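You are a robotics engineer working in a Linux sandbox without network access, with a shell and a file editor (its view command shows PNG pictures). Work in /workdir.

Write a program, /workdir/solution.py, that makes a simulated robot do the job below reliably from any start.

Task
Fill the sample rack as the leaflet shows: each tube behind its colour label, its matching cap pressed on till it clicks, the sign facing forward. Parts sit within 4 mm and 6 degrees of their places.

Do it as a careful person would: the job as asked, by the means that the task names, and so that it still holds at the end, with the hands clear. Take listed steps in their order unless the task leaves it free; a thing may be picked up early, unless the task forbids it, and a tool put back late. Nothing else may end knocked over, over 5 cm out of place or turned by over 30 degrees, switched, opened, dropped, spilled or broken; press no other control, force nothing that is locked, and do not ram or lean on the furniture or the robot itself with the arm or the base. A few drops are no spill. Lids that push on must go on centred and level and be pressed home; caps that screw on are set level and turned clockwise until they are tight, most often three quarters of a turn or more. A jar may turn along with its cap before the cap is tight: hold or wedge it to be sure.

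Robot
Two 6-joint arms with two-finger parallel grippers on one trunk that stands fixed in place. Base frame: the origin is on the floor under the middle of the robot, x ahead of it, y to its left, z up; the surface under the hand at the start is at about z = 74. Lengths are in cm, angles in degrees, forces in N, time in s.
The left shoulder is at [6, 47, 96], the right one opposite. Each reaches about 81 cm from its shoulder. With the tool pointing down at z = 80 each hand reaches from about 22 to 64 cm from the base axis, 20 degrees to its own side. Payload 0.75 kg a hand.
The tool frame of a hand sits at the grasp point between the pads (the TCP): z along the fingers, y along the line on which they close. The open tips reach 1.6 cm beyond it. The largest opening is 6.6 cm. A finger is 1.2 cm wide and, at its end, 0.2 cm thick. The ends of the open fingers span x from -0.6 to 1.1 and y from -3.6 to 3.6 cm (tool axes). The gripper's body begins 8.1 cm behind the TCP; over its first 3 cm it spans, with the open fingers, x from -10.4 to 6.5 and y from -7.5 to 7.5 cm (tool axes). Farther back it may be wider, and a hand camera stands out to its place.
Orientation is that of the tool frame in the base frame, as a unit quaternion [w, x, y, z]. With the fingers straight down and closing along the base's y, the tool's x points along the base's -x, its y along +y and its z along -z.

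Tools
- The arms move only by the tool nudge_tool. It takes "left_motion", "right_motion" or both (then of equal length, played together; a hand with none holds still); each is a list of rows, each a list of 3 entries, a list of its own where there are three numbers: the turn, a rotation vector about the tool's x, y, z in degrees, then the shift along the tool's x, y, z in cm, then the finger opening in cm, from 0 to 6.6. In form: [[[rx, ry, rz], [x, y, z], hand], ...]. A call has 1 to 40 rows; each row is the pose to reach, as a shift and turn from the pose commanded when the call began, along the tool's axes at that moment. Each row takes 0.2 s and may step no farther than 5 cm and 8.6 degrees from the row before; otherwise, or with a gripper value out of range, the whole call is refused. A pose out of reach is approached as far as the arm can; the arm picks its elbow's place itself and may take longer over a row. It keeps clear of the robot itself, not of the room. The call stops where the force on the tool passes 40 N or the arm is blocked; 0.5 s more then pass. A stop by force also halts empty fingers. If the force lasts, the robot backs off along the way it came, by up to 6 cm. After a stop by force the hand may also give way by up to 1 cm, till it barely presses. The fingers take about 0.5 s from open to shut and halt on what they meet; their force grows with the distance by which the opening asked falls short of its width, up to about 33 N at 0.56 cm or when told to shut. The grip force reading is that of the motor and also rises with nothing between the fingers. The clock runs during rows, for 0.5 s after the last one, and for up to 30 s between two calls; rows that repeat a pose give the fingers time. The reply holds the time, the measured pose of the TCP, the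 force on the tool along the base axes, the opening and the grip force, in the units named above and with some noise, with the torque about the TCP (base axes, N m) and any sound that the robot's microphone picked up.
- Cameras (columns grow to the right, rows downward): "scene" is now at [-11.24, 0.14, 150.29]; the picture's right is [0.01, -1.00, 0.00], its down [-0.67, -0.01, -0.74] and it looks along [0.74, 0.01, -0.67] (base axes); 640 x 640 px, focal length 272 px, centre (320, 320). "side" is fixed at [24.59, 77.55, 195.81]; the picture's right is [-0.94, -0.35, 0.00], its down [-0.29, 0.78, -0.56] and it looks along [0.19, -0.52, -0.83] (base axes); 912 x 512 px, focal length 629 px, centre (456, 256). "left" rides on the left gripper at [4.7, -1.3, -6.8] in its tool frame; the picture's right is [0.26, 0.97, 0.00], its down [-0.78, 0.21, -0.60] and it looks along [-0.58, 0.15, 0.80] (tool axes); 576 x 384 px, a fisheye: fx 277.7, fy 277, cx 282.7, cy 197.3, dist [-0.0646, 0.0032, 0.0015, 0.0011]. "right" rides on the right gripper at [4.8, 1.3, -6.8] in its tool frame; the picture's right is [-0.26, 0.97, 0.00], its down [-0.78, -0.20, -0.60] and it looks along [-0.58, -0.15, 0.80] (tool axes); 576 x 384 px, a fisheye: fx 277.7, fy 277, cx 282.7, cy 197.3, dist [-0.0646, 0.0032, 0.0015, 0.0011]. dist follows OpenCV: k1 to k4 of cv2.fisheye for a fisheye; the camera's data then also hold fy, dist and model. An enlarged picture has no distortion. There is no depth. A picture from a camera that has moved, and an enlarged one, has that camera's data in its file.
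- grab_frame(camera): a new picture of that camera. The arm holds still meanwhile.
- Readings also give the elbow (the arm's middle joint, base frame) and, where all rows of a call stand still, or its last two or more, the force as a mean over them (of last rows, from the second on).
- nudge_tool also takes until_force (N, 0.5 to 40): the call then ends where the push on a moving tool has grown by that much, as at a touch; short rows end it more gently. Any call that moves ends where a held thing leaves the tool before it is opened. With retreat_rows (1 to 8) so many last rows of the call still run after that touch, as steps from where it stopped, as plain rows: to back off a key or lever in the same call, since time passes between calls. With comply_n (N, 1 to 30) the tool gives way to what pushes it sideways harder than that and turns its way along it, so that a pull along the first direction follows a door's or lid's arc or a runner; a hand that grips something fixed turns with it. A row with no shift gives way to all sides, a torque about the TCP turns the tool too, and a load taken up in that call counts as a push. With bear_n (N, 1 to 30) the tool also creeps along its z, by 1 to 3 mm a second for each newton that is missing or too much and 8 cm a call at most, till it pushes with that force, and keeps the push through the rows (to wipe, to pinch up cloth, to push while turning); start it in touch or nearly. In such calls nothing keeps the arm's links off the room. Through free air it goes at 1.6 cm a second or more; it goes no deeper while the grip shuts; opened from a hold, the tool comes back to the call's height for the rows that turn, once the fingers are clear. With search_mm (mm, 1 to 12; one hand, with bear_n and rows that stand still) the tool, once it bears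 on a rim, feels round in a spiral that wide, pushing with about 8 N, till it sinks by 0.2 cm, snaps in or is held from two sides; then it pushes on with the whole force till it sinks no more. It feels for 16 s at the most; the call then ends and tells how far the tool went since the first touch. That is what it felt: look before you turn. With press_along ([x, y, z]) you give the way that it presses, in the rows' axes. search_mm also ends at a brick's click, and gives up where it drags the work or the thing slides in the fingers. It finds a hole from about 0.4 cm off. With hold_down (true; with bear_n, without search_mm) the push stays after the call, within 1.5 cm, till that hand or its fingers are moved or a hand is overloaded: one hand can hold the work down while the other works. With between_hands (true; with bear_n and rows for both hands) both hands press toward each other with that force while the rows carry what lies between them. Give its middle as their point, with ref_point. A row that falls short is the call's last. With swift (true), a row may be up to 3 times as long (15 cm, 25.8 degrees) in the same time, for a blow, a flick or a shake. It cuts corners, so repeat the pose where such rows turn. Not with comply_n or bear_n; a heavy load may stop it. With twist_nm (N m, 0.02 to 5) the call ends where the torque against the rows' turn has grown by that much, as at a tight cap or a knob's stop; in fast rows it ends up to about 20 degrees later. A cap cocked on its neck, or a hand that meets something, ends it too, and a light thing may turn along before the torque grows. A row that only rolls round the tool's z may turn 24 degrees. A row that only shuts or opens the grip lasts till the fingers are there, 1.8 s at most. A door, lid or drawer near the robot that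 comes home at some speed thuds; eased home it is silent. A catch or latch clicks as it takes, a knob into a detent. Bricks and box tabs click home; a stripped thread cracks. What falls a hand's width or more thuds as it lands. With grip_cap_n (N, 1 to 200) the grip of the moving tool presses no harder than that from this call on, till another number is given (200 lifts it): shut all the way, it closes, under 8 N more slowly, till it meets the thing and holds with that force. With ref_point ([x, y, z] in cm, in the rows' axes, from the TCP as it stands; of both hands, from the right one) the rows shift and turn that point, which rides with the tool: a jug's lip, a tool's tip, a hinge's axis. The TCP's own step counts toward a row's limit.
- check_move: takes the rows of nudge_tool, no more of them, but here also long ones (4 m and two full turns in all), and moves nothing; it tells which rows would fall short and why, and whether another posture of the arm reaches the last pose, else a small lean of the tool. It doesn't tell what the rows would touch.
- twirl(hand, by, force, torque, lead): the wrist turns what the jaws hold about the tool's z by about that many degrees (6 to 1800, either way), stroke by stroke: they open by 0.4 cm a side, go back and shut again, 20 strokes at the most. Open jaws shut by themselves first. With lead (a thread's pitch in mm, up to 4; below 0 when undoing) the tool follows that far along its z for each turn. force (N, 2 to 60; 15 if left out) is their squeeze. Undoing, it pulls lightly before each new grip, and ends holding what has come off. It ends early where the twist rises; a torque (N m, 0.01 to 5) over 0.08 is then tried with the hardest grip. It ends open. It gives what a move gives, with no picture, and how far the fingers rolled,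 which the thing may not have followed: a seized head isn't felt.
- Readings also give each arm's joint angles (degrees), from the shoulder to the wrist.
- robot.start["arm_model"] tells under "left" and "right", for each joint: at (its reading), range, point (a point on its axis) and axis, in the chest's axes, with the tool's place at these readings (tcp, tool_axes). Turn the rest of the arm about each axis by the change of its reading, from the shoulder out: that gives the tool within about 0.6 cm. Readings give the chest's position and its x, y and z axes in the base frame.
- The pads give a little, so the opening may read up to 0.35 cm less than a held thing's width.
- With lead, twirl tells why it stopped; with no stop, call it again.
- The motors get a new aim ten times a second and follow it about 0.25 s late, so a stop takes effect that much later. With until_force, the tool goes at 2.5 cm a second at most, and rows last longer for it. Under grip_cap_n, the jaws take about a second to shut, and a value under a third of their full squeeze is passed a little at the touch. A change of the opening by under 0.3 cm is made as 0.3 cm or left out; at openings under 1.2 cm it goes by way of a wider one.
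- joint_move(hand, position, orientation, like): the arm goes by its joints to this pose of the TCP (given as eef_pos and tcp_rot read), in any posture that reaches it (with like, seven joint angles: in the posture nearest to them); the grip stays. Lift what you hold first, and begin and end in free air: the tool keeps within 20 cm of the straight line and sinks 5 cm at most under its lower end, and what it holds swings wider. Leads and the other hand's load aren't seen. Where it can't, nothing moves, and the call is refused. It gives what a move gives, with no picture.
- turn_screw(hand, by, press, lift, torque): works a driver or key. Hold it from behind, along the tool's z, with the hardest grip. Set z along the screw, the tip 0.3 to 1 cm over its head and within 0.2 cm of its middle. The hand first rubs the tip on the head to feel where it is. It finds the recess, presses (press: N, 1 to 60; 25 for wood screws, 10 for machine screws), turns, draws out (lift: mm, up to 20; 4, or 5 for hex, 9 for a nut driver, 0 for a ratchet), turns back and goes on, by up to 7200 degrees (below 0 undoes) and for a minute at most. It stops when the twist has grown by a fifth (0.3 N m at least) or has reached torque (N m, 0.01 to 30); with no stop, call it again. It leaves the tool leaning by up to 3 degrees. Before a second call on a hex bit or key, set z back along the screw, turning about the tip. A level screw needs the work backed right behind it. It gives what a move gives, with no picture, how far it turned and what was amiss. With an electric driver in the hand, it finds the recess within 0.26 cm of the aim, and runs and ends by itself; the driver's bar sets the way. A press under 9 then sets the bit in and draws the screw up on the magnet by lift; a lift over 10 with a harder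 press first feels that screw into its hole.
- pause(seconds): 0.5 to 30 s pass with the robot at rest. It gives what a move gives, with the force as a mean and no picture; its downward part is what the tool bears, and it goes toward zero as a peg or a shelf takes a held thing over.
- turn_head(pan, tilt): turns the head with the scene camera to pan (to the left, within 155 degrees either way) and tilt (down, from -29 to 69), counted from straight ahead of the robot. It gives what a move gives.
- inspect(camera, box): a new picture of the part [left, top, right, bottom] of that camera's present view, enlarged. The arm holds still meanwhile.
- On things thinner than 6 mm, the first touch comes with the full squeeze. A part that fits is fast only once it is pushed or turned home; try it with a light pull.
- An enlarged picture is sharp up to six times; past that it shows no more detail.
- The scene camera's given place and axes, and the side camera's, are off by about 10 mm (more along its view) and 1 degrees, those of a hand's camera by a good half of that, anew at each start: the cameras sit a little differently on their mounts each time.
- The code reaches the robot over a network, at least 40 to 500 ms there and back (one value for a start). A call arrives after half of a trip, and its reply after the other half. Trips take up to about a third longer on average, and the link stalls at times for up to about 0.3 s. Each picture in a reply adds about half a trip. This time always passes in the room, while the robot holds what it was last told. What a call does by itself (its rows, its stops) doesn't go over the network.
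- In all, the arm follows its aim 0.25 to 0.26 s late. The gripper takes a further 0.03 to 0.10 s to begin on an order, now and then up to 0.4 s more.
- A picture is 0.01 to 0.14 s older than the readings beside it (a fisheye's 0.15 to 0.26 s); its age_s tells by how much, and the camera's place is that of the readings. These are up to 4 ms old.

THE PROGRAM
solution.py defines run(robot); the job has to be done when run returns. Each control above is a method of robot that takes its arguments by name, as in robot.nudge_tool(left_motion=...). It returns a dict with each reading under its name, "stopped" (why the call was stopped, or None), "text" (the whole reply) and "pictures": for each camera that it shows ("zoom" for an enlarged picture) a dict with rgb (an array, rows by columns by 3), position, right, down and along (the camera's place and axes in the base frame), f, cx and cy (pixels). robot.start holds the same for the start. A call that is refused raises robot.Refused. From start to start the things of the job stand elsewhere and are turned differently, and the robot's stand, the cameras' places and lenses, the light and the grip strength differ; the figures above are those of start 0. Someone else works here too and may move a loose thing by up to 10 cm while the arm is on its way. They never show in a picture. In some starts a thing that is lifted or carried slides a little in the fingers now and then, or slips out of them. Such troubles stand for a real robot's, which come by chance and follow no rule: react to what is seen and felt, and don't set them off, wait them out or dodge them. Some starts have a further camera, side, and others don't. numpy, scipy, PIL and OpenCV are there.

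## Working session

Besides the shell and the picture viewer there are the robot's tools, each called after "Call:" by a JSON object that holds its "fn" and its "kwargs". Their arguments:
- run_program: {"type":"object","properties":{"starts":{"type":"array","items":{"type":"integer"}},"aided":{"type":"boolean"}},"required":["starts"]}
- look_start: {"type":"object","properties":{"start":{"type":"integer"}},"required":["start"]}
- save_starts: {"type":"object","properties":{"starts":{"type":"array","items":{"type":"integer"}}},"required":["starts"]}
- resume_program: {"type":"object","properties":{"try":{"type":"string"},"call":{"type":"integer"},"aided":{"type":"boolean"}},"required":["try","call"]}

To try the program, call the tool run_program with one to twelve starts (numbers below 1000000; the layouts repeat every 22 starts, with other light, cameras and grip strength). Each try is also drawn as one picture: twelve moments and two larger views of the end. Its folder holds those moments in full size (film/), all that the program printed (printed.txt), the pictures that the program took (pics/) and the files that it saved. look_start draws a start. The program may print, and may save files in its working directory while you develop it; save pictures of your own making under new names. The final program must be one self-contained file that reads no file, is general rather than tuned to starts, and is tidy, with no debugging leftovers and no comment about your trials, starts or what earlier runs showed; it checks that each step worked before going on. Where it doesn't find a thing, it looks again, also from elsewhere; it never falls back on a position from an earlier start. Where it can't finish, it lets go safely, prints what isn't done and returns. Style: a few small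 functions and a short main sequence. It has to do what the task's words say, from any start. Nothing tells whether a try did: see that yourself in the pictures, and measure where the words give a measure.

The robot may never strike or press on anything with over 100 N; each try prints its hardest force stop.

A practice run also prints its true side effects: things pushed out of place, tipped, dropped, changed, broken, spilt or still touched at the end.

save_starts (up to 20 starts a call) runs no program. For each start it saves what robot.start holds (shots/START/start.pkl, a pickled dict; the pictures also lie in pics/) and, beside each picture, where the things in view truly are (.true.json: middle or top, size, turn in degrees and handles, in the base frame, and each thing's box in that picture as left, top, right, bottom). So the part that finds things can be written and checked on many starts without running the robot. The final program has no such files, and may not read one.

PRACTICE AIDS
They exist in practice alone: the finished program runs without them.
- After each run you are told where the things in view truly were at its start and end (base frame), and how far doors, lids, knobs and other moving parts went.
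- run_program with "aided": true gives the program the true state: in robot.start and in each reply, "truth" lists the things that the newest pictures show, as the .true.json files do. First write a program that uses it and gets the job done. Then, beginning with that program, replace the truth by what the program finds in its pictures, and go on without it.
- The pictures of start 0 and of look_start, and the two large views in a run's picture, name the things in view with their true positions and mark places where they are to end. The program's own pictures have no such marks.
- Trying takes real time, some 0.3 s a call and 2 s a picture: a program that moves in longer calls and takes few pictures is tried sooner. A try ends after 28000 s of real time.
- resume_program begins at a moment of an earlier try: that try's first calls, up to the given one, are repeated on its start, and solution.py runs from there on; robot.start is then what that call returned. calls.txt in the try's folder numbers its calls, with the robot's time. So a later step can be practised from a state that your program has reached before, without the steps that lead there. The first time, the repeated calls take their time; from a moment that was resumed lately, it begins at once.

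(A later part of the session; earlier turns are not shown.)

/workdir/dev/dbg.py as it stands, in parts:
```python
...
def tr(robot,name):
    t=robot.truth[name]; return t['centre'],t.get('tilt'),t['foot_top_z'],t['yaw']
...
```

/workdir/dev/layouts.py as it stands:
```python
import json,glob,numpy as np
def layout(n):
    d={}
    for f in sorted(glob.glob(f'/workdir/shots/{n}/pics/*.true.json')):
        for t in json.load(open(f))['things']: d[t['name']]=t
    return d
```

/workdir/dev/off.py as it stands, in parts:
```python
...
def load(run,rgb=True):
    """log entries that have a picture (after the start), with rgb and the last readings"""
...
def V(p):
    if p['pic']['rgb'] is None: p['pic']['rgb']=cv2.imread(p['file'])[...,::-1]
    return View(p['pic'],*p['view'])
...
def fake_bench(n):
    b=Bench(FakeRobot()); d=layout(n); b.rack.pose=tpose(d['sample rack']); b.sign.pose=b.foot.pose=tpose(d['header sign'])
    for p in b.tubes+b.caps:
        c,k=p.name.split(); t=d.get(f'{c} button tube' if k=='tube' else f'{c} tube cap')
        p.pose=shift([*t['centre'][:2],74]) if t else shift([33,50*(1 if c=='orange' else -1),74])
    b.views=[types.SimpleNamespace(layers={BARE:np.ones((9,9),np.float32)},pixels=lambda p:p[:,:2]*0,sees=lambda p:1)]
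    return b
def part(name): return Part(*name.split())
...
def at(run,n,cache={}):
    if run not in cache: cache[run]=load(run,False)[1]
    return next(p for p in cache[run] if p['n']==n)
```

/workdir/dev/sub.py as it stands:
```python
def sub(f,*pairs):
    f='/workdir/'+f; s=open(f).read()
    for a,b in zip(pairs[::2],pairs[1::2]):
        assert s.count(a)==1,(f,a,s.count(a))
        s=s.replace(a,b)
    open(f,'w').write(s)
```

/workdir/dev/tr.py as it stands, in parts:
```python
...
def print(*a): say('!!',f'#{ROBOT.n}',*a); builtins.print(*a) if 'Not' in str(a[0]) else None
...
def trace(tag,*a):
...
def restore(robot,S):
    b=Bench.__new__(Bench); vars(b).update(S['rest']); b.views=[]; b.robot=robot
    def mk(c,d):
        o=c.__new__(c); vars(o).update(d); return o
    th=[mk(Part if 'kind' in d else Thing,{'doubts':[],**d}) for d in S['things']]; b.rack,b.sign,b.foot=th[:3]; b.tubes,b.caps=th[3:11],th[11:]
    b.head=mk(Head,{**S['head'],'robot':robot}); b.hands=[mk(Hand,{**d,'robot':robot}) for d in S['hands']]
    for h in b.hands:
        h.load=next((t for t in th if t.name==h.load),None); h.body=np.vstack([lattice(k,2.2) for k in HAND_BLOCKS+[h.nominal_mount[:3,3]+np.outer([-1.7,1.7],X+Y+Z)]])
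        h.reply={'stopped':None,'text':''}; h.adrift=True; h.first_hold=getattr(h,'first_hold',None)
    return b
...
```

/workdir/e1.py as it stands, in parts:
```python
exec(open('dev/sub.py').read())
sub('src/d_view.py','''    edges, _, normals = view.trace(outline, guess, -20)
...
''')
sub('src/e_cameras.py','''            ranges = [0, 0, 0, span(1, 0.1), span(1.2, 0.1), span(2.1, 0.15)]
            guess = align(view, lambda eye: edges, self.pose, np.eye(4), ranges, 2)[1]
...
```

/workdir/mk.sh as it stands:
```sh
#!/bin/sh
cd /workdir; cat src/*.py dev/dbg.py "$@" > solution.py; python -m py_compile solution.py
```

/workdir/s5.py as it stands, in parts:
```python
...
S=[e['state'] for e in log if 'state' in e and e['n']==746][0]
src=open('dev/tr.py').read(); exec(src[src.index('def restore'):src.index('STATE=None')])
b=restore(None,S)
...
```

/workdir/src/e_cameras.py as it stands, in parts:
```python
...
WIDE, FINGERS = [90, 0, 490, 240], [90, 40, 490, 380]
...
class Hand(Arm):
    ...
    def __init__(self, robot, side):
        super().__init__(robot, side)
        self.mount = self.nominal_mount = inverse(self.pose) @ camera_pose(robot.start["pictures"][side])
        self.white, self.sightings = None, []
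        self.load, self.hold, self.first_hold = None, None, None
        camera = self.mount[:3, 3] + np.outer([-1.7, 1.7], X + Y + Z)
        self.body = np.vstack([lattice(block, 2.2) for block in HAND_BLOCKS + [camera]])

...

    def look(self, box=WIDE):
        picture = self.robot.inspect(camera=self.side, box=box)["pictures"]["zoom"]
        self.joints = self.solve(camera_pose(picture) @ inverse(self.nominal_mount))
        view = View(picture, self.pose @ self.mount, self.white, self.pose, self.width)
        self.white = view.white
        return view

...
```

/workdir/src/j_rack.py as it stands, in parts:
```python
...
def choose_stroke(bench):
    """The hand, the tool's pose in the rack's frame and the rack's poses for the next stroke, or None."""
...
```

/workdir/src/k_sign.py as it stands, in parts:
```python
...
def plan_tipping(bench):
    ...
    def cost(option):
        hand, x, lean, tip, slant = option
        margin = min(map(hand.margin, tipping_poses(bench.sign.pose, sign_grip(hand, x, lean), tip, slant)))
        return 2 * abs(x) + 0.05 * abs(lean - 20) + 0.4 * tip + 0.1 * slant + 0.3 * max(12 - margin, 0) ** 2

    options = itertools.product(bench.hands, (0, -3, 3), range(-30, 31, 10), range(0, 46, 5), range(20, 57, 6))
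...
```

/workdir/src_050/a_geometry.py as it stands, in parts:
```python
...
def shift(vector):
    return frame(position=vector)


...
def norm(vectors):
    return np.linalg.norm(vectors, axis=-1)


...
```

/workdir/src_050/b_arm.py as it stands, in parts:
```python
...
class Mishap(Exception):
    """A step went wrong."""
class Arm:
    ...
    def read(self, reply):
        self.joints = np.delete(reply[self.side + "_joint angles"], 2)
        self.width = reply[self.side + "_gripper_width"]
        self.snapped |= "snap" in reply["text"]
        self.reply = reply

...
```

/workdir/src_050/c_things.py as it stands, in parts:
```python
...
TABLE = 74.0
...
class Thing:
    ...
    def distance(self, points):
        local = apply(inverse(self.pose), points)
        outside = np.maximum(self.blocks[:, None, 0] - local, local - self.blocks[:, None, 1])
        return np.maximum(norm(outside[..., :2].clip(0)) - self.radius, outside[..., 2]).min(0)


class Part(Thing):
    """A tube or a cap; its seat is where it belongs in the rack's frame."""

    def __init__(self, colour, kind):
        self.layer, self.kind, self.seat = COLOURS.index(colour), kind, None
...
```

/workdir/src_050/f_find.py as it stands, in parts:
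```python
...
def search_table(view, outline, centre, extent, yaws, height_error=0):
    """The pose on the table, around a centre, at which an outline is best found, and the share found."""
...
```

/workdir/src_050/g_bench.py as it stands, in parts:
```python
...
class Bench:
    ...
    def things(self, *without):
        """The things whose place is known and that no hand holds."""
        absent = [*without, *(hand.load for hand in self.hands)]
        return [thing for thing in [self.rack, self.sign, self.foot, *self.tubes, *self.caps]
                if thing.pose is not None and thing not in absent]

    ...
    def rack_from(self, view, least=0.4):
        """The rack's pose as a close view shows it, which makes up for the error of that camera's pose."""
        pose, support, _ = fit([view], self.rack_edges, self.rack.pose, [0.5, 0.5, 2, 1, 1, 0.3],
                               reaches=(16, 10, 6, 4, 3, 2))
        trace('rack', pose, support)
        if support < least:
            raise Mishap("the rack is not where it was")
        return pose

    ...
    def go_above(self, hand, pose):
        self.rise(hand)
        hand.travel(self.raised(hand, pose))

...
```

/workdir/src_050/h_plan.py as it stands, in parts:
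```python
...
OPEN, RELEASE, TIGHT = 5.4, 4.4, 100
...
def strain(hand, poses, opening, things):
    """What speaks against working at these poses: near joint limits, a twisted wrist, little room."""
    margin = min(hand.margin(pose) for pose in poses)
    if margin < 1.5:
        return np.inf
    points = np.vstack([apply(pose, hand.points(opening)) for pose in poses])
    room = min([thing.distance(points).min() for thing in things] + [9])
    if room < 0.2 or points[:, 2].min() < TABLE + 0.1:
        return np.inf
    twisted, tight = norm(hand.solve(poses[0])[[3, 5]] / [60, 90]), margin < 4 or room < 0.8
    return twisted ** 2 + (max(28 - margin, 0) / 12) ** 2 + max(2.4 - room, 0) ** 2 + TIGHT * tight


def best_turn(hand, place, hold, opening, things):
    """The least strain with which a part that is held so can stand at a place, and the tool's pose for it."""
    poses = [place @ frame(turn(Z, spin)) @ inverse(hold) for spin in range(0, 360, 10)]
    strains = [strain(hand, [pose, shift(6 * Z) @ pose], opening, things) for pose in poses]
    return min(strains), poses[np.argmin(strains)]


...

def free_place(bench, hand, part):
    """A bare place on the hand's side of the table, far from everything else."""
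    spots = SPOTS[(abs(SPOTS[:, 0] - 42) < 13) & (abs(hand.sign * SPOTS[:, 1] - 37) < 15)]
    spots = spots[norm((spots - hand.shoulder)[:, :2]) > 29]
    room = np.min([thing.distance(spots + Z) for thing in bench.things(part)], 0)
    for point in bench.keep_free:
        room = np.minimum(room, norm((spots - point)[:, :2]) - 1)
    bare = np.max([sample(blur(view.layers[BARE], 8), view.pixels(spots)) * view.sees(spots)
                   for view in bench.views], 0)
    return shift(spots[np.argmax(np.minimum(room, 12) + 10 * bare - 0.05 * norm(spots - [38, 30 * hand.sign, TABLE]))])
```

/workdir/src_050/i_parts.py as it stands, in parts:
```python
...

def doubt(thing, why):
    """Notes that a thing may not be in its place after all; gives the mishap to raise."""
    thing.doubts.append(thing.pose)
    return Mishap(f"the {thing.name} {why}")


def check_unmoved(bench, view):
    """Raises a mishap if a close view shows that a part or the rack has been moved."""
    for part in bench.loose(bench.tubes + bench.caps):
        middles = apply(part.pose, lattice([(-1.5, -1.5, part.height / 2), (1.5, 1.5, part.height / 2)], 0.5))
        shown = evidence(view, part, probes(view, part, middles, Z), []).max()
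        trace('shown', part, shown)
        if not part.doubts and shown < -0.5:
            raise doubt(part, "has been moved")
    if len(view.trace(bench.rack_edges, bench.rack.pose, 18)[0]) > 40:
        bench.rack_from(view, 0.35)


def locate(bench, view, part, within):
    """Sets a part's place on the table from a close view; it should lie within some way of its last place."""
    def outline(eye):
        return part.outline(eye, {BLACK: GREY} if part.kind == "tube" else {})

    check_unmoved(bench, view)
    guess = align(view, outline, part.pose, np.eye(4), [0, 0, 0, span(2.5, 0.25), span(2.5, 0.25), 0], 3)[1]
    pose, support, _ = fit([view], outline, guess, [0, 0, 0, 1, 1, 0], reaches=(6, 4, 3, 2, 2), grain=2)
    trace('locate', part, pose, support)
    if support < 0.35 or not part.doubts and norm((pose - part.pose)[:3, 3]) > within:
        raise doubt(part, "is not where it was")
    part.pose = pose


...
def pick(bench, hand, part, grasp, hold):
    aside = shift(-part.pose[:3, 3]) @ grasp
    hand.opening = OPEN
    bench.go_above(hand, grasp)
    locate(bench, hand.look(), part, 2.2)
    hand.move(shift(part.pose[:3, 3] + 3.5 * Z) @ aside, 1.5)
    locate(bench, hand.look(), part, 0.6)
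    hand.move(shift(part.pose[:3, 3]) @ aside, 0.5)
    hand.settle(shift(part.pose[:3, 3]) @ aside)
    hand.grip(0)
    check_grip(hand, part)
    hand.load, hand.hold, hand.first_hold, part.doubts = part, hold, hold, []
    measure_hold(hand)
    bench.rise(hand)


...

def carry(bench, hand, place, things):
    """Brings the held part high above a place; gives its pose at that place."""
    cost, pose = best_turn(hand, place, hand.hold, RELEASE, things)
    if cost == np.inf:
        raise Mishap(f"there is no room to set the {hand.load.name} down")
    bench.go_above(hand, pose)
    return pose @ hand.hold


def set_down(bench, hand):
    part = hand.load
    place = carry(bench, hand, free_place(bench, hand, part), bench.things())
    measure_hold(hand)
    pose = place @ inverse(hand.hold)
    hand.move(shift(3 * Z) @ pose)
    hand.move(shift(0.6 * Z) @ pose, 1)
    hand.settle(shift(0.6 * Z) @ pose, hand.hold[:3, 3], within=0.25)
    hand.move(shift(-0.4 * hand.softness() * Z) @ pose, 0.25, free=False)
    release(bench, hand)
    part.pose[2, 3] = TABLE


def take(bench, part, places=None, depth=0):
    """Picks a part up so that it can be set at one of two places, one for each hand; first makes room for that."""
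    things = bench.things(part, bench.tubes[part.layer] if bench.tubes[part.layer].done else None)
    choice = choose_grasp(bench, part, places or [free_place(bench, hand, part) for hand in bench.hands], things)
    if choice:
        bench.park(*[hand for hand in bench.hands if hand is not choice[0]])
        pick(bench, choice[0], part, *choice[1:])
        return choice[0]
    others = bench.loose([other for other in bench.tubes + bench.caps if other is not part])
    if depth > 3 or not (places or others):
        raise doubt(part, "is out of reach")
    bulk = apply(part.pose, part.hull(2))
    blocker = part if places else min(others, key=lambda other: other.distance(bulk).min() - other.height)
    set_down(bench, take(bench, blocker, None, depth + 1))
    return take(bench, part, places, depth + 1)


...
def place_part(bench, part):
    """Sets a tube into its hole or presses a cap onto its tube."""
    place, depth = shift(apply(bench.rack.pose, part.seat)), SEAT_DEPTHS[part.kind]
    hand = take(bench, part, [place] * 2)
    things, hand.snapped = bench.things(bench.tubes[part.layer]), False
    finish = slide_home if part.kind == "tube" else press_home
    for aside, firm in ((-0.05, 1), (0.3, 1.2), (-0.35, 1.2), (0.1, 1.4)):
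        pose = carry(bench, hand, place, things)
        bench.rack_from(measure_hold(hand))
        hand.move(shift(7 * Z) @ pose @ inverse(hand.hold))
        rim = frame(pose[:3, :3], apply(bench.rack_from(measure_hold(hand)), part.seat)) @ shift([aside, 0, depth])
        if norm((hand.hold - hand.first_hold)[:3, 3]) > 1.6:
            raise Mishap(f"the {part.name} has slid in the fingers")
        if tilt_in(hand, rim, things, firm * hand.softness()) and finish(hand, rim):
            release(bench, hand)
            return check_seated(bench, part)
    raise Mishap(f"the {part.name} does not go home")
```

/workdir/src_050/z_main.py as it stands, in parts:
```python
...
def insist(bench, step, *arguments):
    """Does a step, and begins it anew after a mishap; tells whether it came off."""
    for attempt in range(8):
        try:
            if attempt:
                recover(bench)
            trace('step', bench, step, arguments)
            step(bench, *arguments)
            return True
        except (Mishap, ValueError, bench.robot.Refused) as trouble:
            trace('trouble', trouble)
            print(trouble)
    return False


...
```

```bash
cd /workdir && cat > e2.py <<'E'
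exec(open('dev/sub.py').read())
sub('src/h_plan.py','''    """What speaks against working at these poses: near joint limits, a twisted wrist, little room."""
''','''    """What speaks against working at these poses: joint limits, a twisted wrist, little room; after mishaps, chance."""
''','''    return twisted ** 2 + (max(28 - margin, 0) / 12) ** 2 + max(2.4 - room, 0) ** 2 + TIGHT * tight
''','''    return twisted ** 2 + (max(28 - margin, 0) / 12) ** 2 + max(2.4 - room, 0) ** 2 + TIGHT * tight + hand.whim()
''','''def free_place(bench, hand, part):
    """A bare place on the hand's side of the table, far from everything else."""
''','''def free_places(bench, hand, part):
    """Bare places on the hand's side of the table, the farthest from everything else first."""
''','''    return shift(spots[np.argmax(np.minimum(room, 12) + 10 * bare - 0.05 * norm(spots - [38, 30 * hand.sign, TABLE]))])
''','''    merit = np.minimum(room, 12) + 10 * bare - 0.05 * norm(spots - [38, 30 * hand.sign, TABLE])
    return [shift(spot) for spot in spots[np.argsort(-merit)[:300:25]]]
''')
sub('src/i_parts.py','''def doubt(thing, why):
    """Notes that a thing may not be in its place after all; gives the mishap to raise."""
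    thing.doubts.append(thing.pose)
    return Mishap(f"the {thing.name} {why}")


''','',
'raise doubt(part, "has been moved")','raise part.doubt("has been moved")',
'raise doubt(part, "is not where it was")','raise part.doubt("is not where it was")',
'raise doubt(part, "is out of reach")','raise part.doubt("is out of reach")',
'''    if len(view.trace(bench.rack_edges''','''    if not bench.rack.doubts and len(view.trace(bench.rack_edges''',
'''    hand.load, hand.hold, hand.first_hold, part.doubts = part, hold, hold, []
''','''    hand.load, hand.hold, hand.first_hold = part, hold, hold
    part.doubts, bench.rack.doubts = [], []
''','''def carry(bench, hand, place, things):
    """Brings the held part high above a place; gives its pose at that place."""
    cost, pose = best_turn(hand, place, hand.hold, RELEASE, things)
    if cost == np.inf:
        raise Mishap(f"there is no room to set the {hand.load.name} down")
    bench.go_above(hand, pose)
    return pose @ hand.hold
''','''def carry(bench, hand, places, things):
    """Brings the held part high above the first of some places that the hand can get at; gives its pose there."""
    for place in places:
        cost, pose = best_turn(hand, place, hand.first_hold, RELEASE, things)
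        if cost < np.inf:
            bench.go_above(hand, pose)
            return pose @ hand.first_hold
    raise Mishap(f"there is no room to set the {hand.load.name} down")
''','carry(bench, hand, free_place(bench, hand, part), bench.things())','carry(bench, hand, free_places(bench, hand, part), bench.things())',
'[free_place(bench, hand, part) for hand in bench.hands]','[free_places(bench, hand, part)[0] for hand in bench.hands]',
'pose = carry(bench, hand, place, things)','pose = carry(bench, hand, [place], things)')
sub('src/c_things.py','''        return np.maximum(norm(outside[..., :2].clip(0)) - self.radius, outside[..., 2]).min(0)
''','''        return np.maximum(norm(outside[..., :2].clip(0)) - self.radius, outside[..., 2]).min(0)

    def doubt(self, why):
        """Notes that it may not be in its place after all; gives the mishap to raise."""
        self.doubts.append(self.pose)
        return Mishap(f"the {self.name} {why}")
''')
sub('src/g_bench.py','raise Mishap("the rack is not where it was")','raise self.rack.doubt("is not where it was")')
sub('src/e_cameras.py','''        self.white, self.sightings = None, []
''','''        self.white, self.sightings, self.mishaps = None, [], 0
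''','''    def look(self, box=WIDE):''','''    def whim(self):
        """A chance cost that grows with the mishaps of the present step, so that its poses vary."""
        return self.mishaps ** 2 / 4 * np.random.rand()

    def look(self, box=WIDE):''')
sub('src/k_sign.py','''        return 2 * abs(x) + 0.05 * abs(lean - 20) + 0.4 * tip + 0.1 * slant + 0.3 * max(12 - margin, 0) ** 2
''','''        awkward = 2 * abs(x) + 0.05 * abs(lean - 20) + 0.4 * tip + 0.1 * slant
        return awkward + 0.3 * max(12 - margin, 0) ** 2 + hand.whim()
''')
sub('src/z_main.py','''    for attempt in range(8):
        try:
''','''    for attempt in range(8):
        for hand in bench.hands:
            hand.mishaps = attempt
        try:
''')
sub('dev/tr.py',"h.adrift=True;","h.adrift=True; h.mishaps=0;")
E
python e2.py; grep -n -A45 'add_part pink cap' runs/050_start82/out.txt | cut -c1-170 | head -90
```

```text
163:#465 == add_part pink cap play [0.41 0.02 -0.17 0.13] [0.45 0.30 -0.12 -0.22]
164-#468 survey 3 rack [35.70 -1.55] -89.0 true [35.50 -1.70] -89
165-#470 locate pink cap [31.38 31.82] moved [0.18 0.02] sup 1.00 vs true [0.08 0.12]
166-#472 locate pink cap [31.33 31.84] moved [-0.04 0.02] sup 1.00 vs true [0.03 0.14]
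167-#475 hold l pink cap tilt 4 w 3.06 fit [-0.20 -0.09 0.07] sup 1.00 gain -0.0 true-mine [0.05 -0.10 -0.01] tilt 0 vs 0
168-#478 hold l pink cap tilt 4 w 3.02 fit [-0.34 -0.06 0.01] sup 0.88 gain -0.0 true-mine [0.11 -0.12 -0.02] tilt 1 vs 0
169-#478 rack [35.57 -1.57 74.03] yaw -88.8 lean 0.3 sup 0.91
170-#480 hold l pink cap tilt 4 w 3.02 fit [-0.31 -0.05 0.01] sup 0.92 gain -0.0 true-mine [0.13 -0.01 -0.04] tilt 1 vs 0
171-#480 rack [35.53 -1.51 74.05] yaw -88.9 lean 0.2 sup 0.92
172-#487 hover [0.09 0.74 2.41] lean 20 true [-0.04 0.87 2.31] tilt 20 [14.6, -14.8, 0.8]  
173-#488 in [0.39 -0.02 1.10] lean 2 true [0.26 0.24 1.15] tilt 2 [10.2, -15.7, 9.8]  
174-#492 hold l pink cap tilt 4 w 3.0 fit [0.14 -0.11 0.01] sup 0.81 gain -0.0 true-mine [0.12 -0.07 -0.02] tilt 4 vs 1
175-#492 rack [35.53 -1.51 74.03] yaw -88.9 lean 0.2 sup 0.93
176-#494 hold l pink cap tilt 4 w 3.0 fit [-0.01 -0.10 0.01] sup 0.88 gain -0.0 true-mine [0.15 -0.06 -0.00] tilt 3 vs 0
177-#494 rack [35.53 -1.49 74.02] yaw -88.9 lean 0.2 sup 0.92
178-#498 hover [0.05 0.60 2.15] lean 20 true [0.38 0.83 2.11] tilt 21 [-1.1, 2.1, -5.5]  
179-#499 in [0.41 -0.11 0.84] lean 2 true [0.60 0.14 0.85] tilt 14 [10.6, -15.6, 7.8]  
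180-#503 hold l pink cap tilt 4 w 2.99 fit [0.16 -0.13 -0.06] sup 0.65 gain -0.1 true-mine [0.17 -0.06 0.09] tilt 16 vs 0
181-#503 rack [35.54 -1.50 74.02] yaw -88.9 lean 0.2 sup 0.92
182-#505 hold l pink cap tilt 4 w 2.99 fit [0.12 -0.09 -0.12] sup 0.81 gain -0.0 true-mine [0.07 -0.05 0.19] tilt 16 vs 0
183-#505 rack [35.56 -1.52 74.06] yaw -88.9 lean 0.2 sup 0.92
184-#511 hover [0.06 0.63 2.13] lean 20 true [-0.33 0.89 2.21] tilt 25 [4.5, -4.6, -3.9]  
185-#512 in [0.55 0.05 1.09] lean 2 true [0.18 0.18 1.25] tilt 7 [9.6, -14.3, 8.3]  
186-#516 hold l pink cap tilt 5 w 3.0 fit [0.67 -0.17 0.07] sup 0.85 gain -0.0 true-mine [0.14 -0.01 0.03] tilt 10 vs 1
187-#516 rack [35.55 -1.51 74.02] yaw -89.0 lean 0.1 sup 0.91
188-#518 hold l pink cap tilt 4 w 3.0 fit [0.33 -0.13 0.06] sup 0.96 gain -0.0 true-mine [0.14 -0.05 0.05] tilt 8 vs 1
189-#518 rack [35.56 -1.50 74.02] yaw -88.9 lean 0.2 sup 0.92
190-#523 hover [0.11 0.51 2.22] lean 20 true [0.19 0.73 2.21] tilt 21 [6.6, -8.4, -3.0]  
191-#524 in [0.61 -0.49 0.86] lean 2 true [0.70 -0.40 1.05] tilt 8 [2.4, -10.0, 20.6]  
192-!! #524 the pink cap does not go home
193-#529 hold l pink cap tilt 4 w 3.0 fit [0.46 -0.15 0.12] sup 1.00 gain -0.1 true-mine [0.04 -0.11 0.02] tilt 10 vs 0
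194:#537 == add_part pink cap play [0.48 0.11 0.03 0.35] [0.45 0.30 -0.12 -0.22]
195-#541 survey 3 rack [35.70 -1.55] -89.0 true [35.50 -1.70] -89
196-#543 locate pink cap [34.75 40.19] moved [0.05 -0.01] sup 1.00 vs true [0.05 0.09]
197-#545 locate pink cap [34.66 40.21] moved [-0.09 0.02] sup 1.00 vs true [-0.04 0.11]
198-#549 hold l pink cap tilt 4 w 2.99 fit [-0.08 0.04 0.14] sup 0.88 gain 0.0 true-mine [-0.01 -0.10 0.00] tilt 0 vs 0
199-#552 hold l pink cap tilt 4 w 2.99 fit [-0.43 0.01 0.18] sup 0.84 gain 0.1 true-mine [0.22 -0.08 -0.06] tilt 0 vs 0
200-#552 rack [35.54 -1.51 73.97] yaw -88.8 lean 0.2 sup 0.92
201-#554 hold l pink cap tilt 4 w 2.99 fit [-0.42 0.05 0.15] sup 0.92 gain 0.2 true-mine [0.20 -0.07 -0.04] tilt 0 vs 0
202-#554 rack [35.53 -1.51 74.06] yaw -88.9 lean 0.2 sup 0.92
203-#557 hover [-0.10 0.50 2.13] lean 20 true [-0.14 0.66 2.01] tilt 20 [2.8, -3.0, 3.7]  
204-#558 in [0.15 -0.05 0.20] lean 1 true [0.08 0.11 0.15] tilt 0 [10.5, -15.5, 5.4]  
205-#559 press [0.05 0.01 0.19] lean 0 true [0.01 0.19 0.15] tilt 0 [-2.8, 4.4, 4.9]  
206-#560 press [-0.07 0.01 0.19] lean 0 true [-0.13 0.20 0.15] tilt 0 [-7.9, 12.5, 6.9]  
207-#561 press [-0.01 -0.01 0.15] lean 0 true [-0.13 0.20 0.05] tilt 0 [4.7, -5.2, 17.9]  
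208-#562 press [-0.00 0.06 0.05] lean 0 true [-0.14 0.20 -0.05] tilt 1 [-4.0, 6.4, 18.9]  heard: snap
209-#569 seated pink cap [0.07 -0.04 0.06] sup 0.86 ([37.4, 0.0, 87.6], 0)
210-#569 == add_part orange cap play [0.63 0.19 -0.15 0.03] [0.45 0.30 -0.12 -0.22]
211-#572 survey 3 rack [35.70 -1.55] -89.0 true [35.50 -1.70] -89
212-#574 locate orange cap [43.31 28.84] moved [0.21 -0.16] sup 1.00 
213-#576 locate orange cap [43.21 28.83] moved [-0.10 -0.01] sup 1.00 
214-#579 hold l orange cap tilt 22 w 3.0 fit [-0.06 0.10 0.19] sup 0.93 gain 1.6 
215-#582 hold l orange cap tilt 22 w 3.0 fit [0.39 0.09 0.17] sup 0.93 gain 1.2 
216-#582 rack [35.53 -1.51 73.91] yaw -88.9 lean 0.2 sup 0.91
217-#584 hold l orange cap tilt 22 w 3.0 fit [0.34 0.12 0.16] sup 0.93 gain 1.2 
218-#584 rack [35.52 -1.50 73.95] yaw -88.9 lean 0.2 sup 0.91
219-#588 hover [0.08 -0.53 2.25] lean 20  [-1.4, 4.3, -4.9]  
220-#589 in [0.09 -0.04 0.16] lean 1  [-6.1, 10.6, 7.1]  
221-#590 press [0.17 -0.15 0.13] lean 0  [-7.5, 11.4, 13.5]  
222-#591 press [0.06 -0.15 0.04] lean 0  [7.4, -14.6, 23.3]  heard: snap
223-#597 seated orange cap [0.01 -0.07 0.06] sup 1.00 None
224-#597 == add_part purple cap play [0.41 -0.11 -0.09 0.20] [0.45 0.30 -0.12 -0.22]
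225-#600 survey 3 rack [35.70 -1.55] -89.0 true [35.50 -1.70] -89
226-#602 locate purple cap [49.13 -35.81] moved [0.43 0.29] sup 1.00 
227-#604 locate purple cap [48.99 -35.87] moved [-0.15 -0.06] sup 1.00 
228-#609 hold r purple cap tilt 14 w 3.02 fit [0.06 -0.12 0.14] sup 0.97 gain -0.0 
229-#612 hold r purple cap tilt 14 w 3.02 fit [-0.14 -0.04 0.10] sup 0.83 gain -0.0 
230-#612 rack [35.67 -1.59 74.02] yaw -89.0 lean 0.2 sup 0.88
231-#614 hold r purple cap tilt 14 w 3.02 fit [-0.08 -0.04 0.11] sup 0.97 gain 0.0 
232-#614 rack [35.69 -1.55 74.10] yaw -89.0 lean 0.2 sup 0.86
233-#619 hover [-0.05 -0.49 2.26] lean 20  [9.6, 5.5, -2.4]  
234-#620 in [0.31 0.07 0.08] lean 0  [5.3, 5.9, 10.2]  
235-#621 press [0.18 0.03 0.01] lean 0  [5.9, 4.6, 16.8]  
236-#622 press [-0.12 -0.11 -0.18] lean 0  [-0.6, -2.0, 16.2]  heard: snap
237-#628 seated purple cap [0.05 -0.10 0.05] sup 0.89 None
238-#628 == add_part black tube play [0.41 -0.11 -0.09 0.20] [0.25 0.12 -0.15 0.36]
239-#631 survey 3 rack [35.70 -1.56] -89.0 true [35.50 -1.70] -89
```

```bash
cd /workdir && cat > s7.py <<'E'
exec(open('dev/off.py').read())
import resource
m=lambda:resource.getrusage(0).ru_maxrss/1e3
print('base',m())
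for n in (19,20,21):
    b=fake_bench(n); t=time.time(); c=choose_stroke(b); print(n,c[0].side,len(c[2]),round(time.time()-t,1),m())
p=at('050_start89',13); v=V(p); print(v.rgb.shape); t=time.time()
print(search_table(v, rack_outline, np.array([48, 0, TABLE]), (22, 24), range(0, 360, 8), 2)[1],time.time()-t,m())
print(search_table(v, sign_outline, np.array([60, 0, TABLE+.5]), (24, 58), range(-170, -9, 8))[1],time.time()-t,m())
E
python s7.py; cat >> dev/tr.py <<'E'
_run2=run
def run(robot):
    import resource
    _run2(robot); open('mem.txt','w').write(f'{resource.getrusage(0).ru_maxrss/1e3:.0f} MB {time.process_time():.0f} s\n')
E
./mk.sh dev/tr.py
```

```text
base 103.26
19 right 9 0.4 271.528
20 right 11 0.4 285.508
21 left 11 0.2 285.508
(640, 640, 3)
0.9786324786324786 2.446578025817871 285.508
1.0 2.939701795578003 285.508
```

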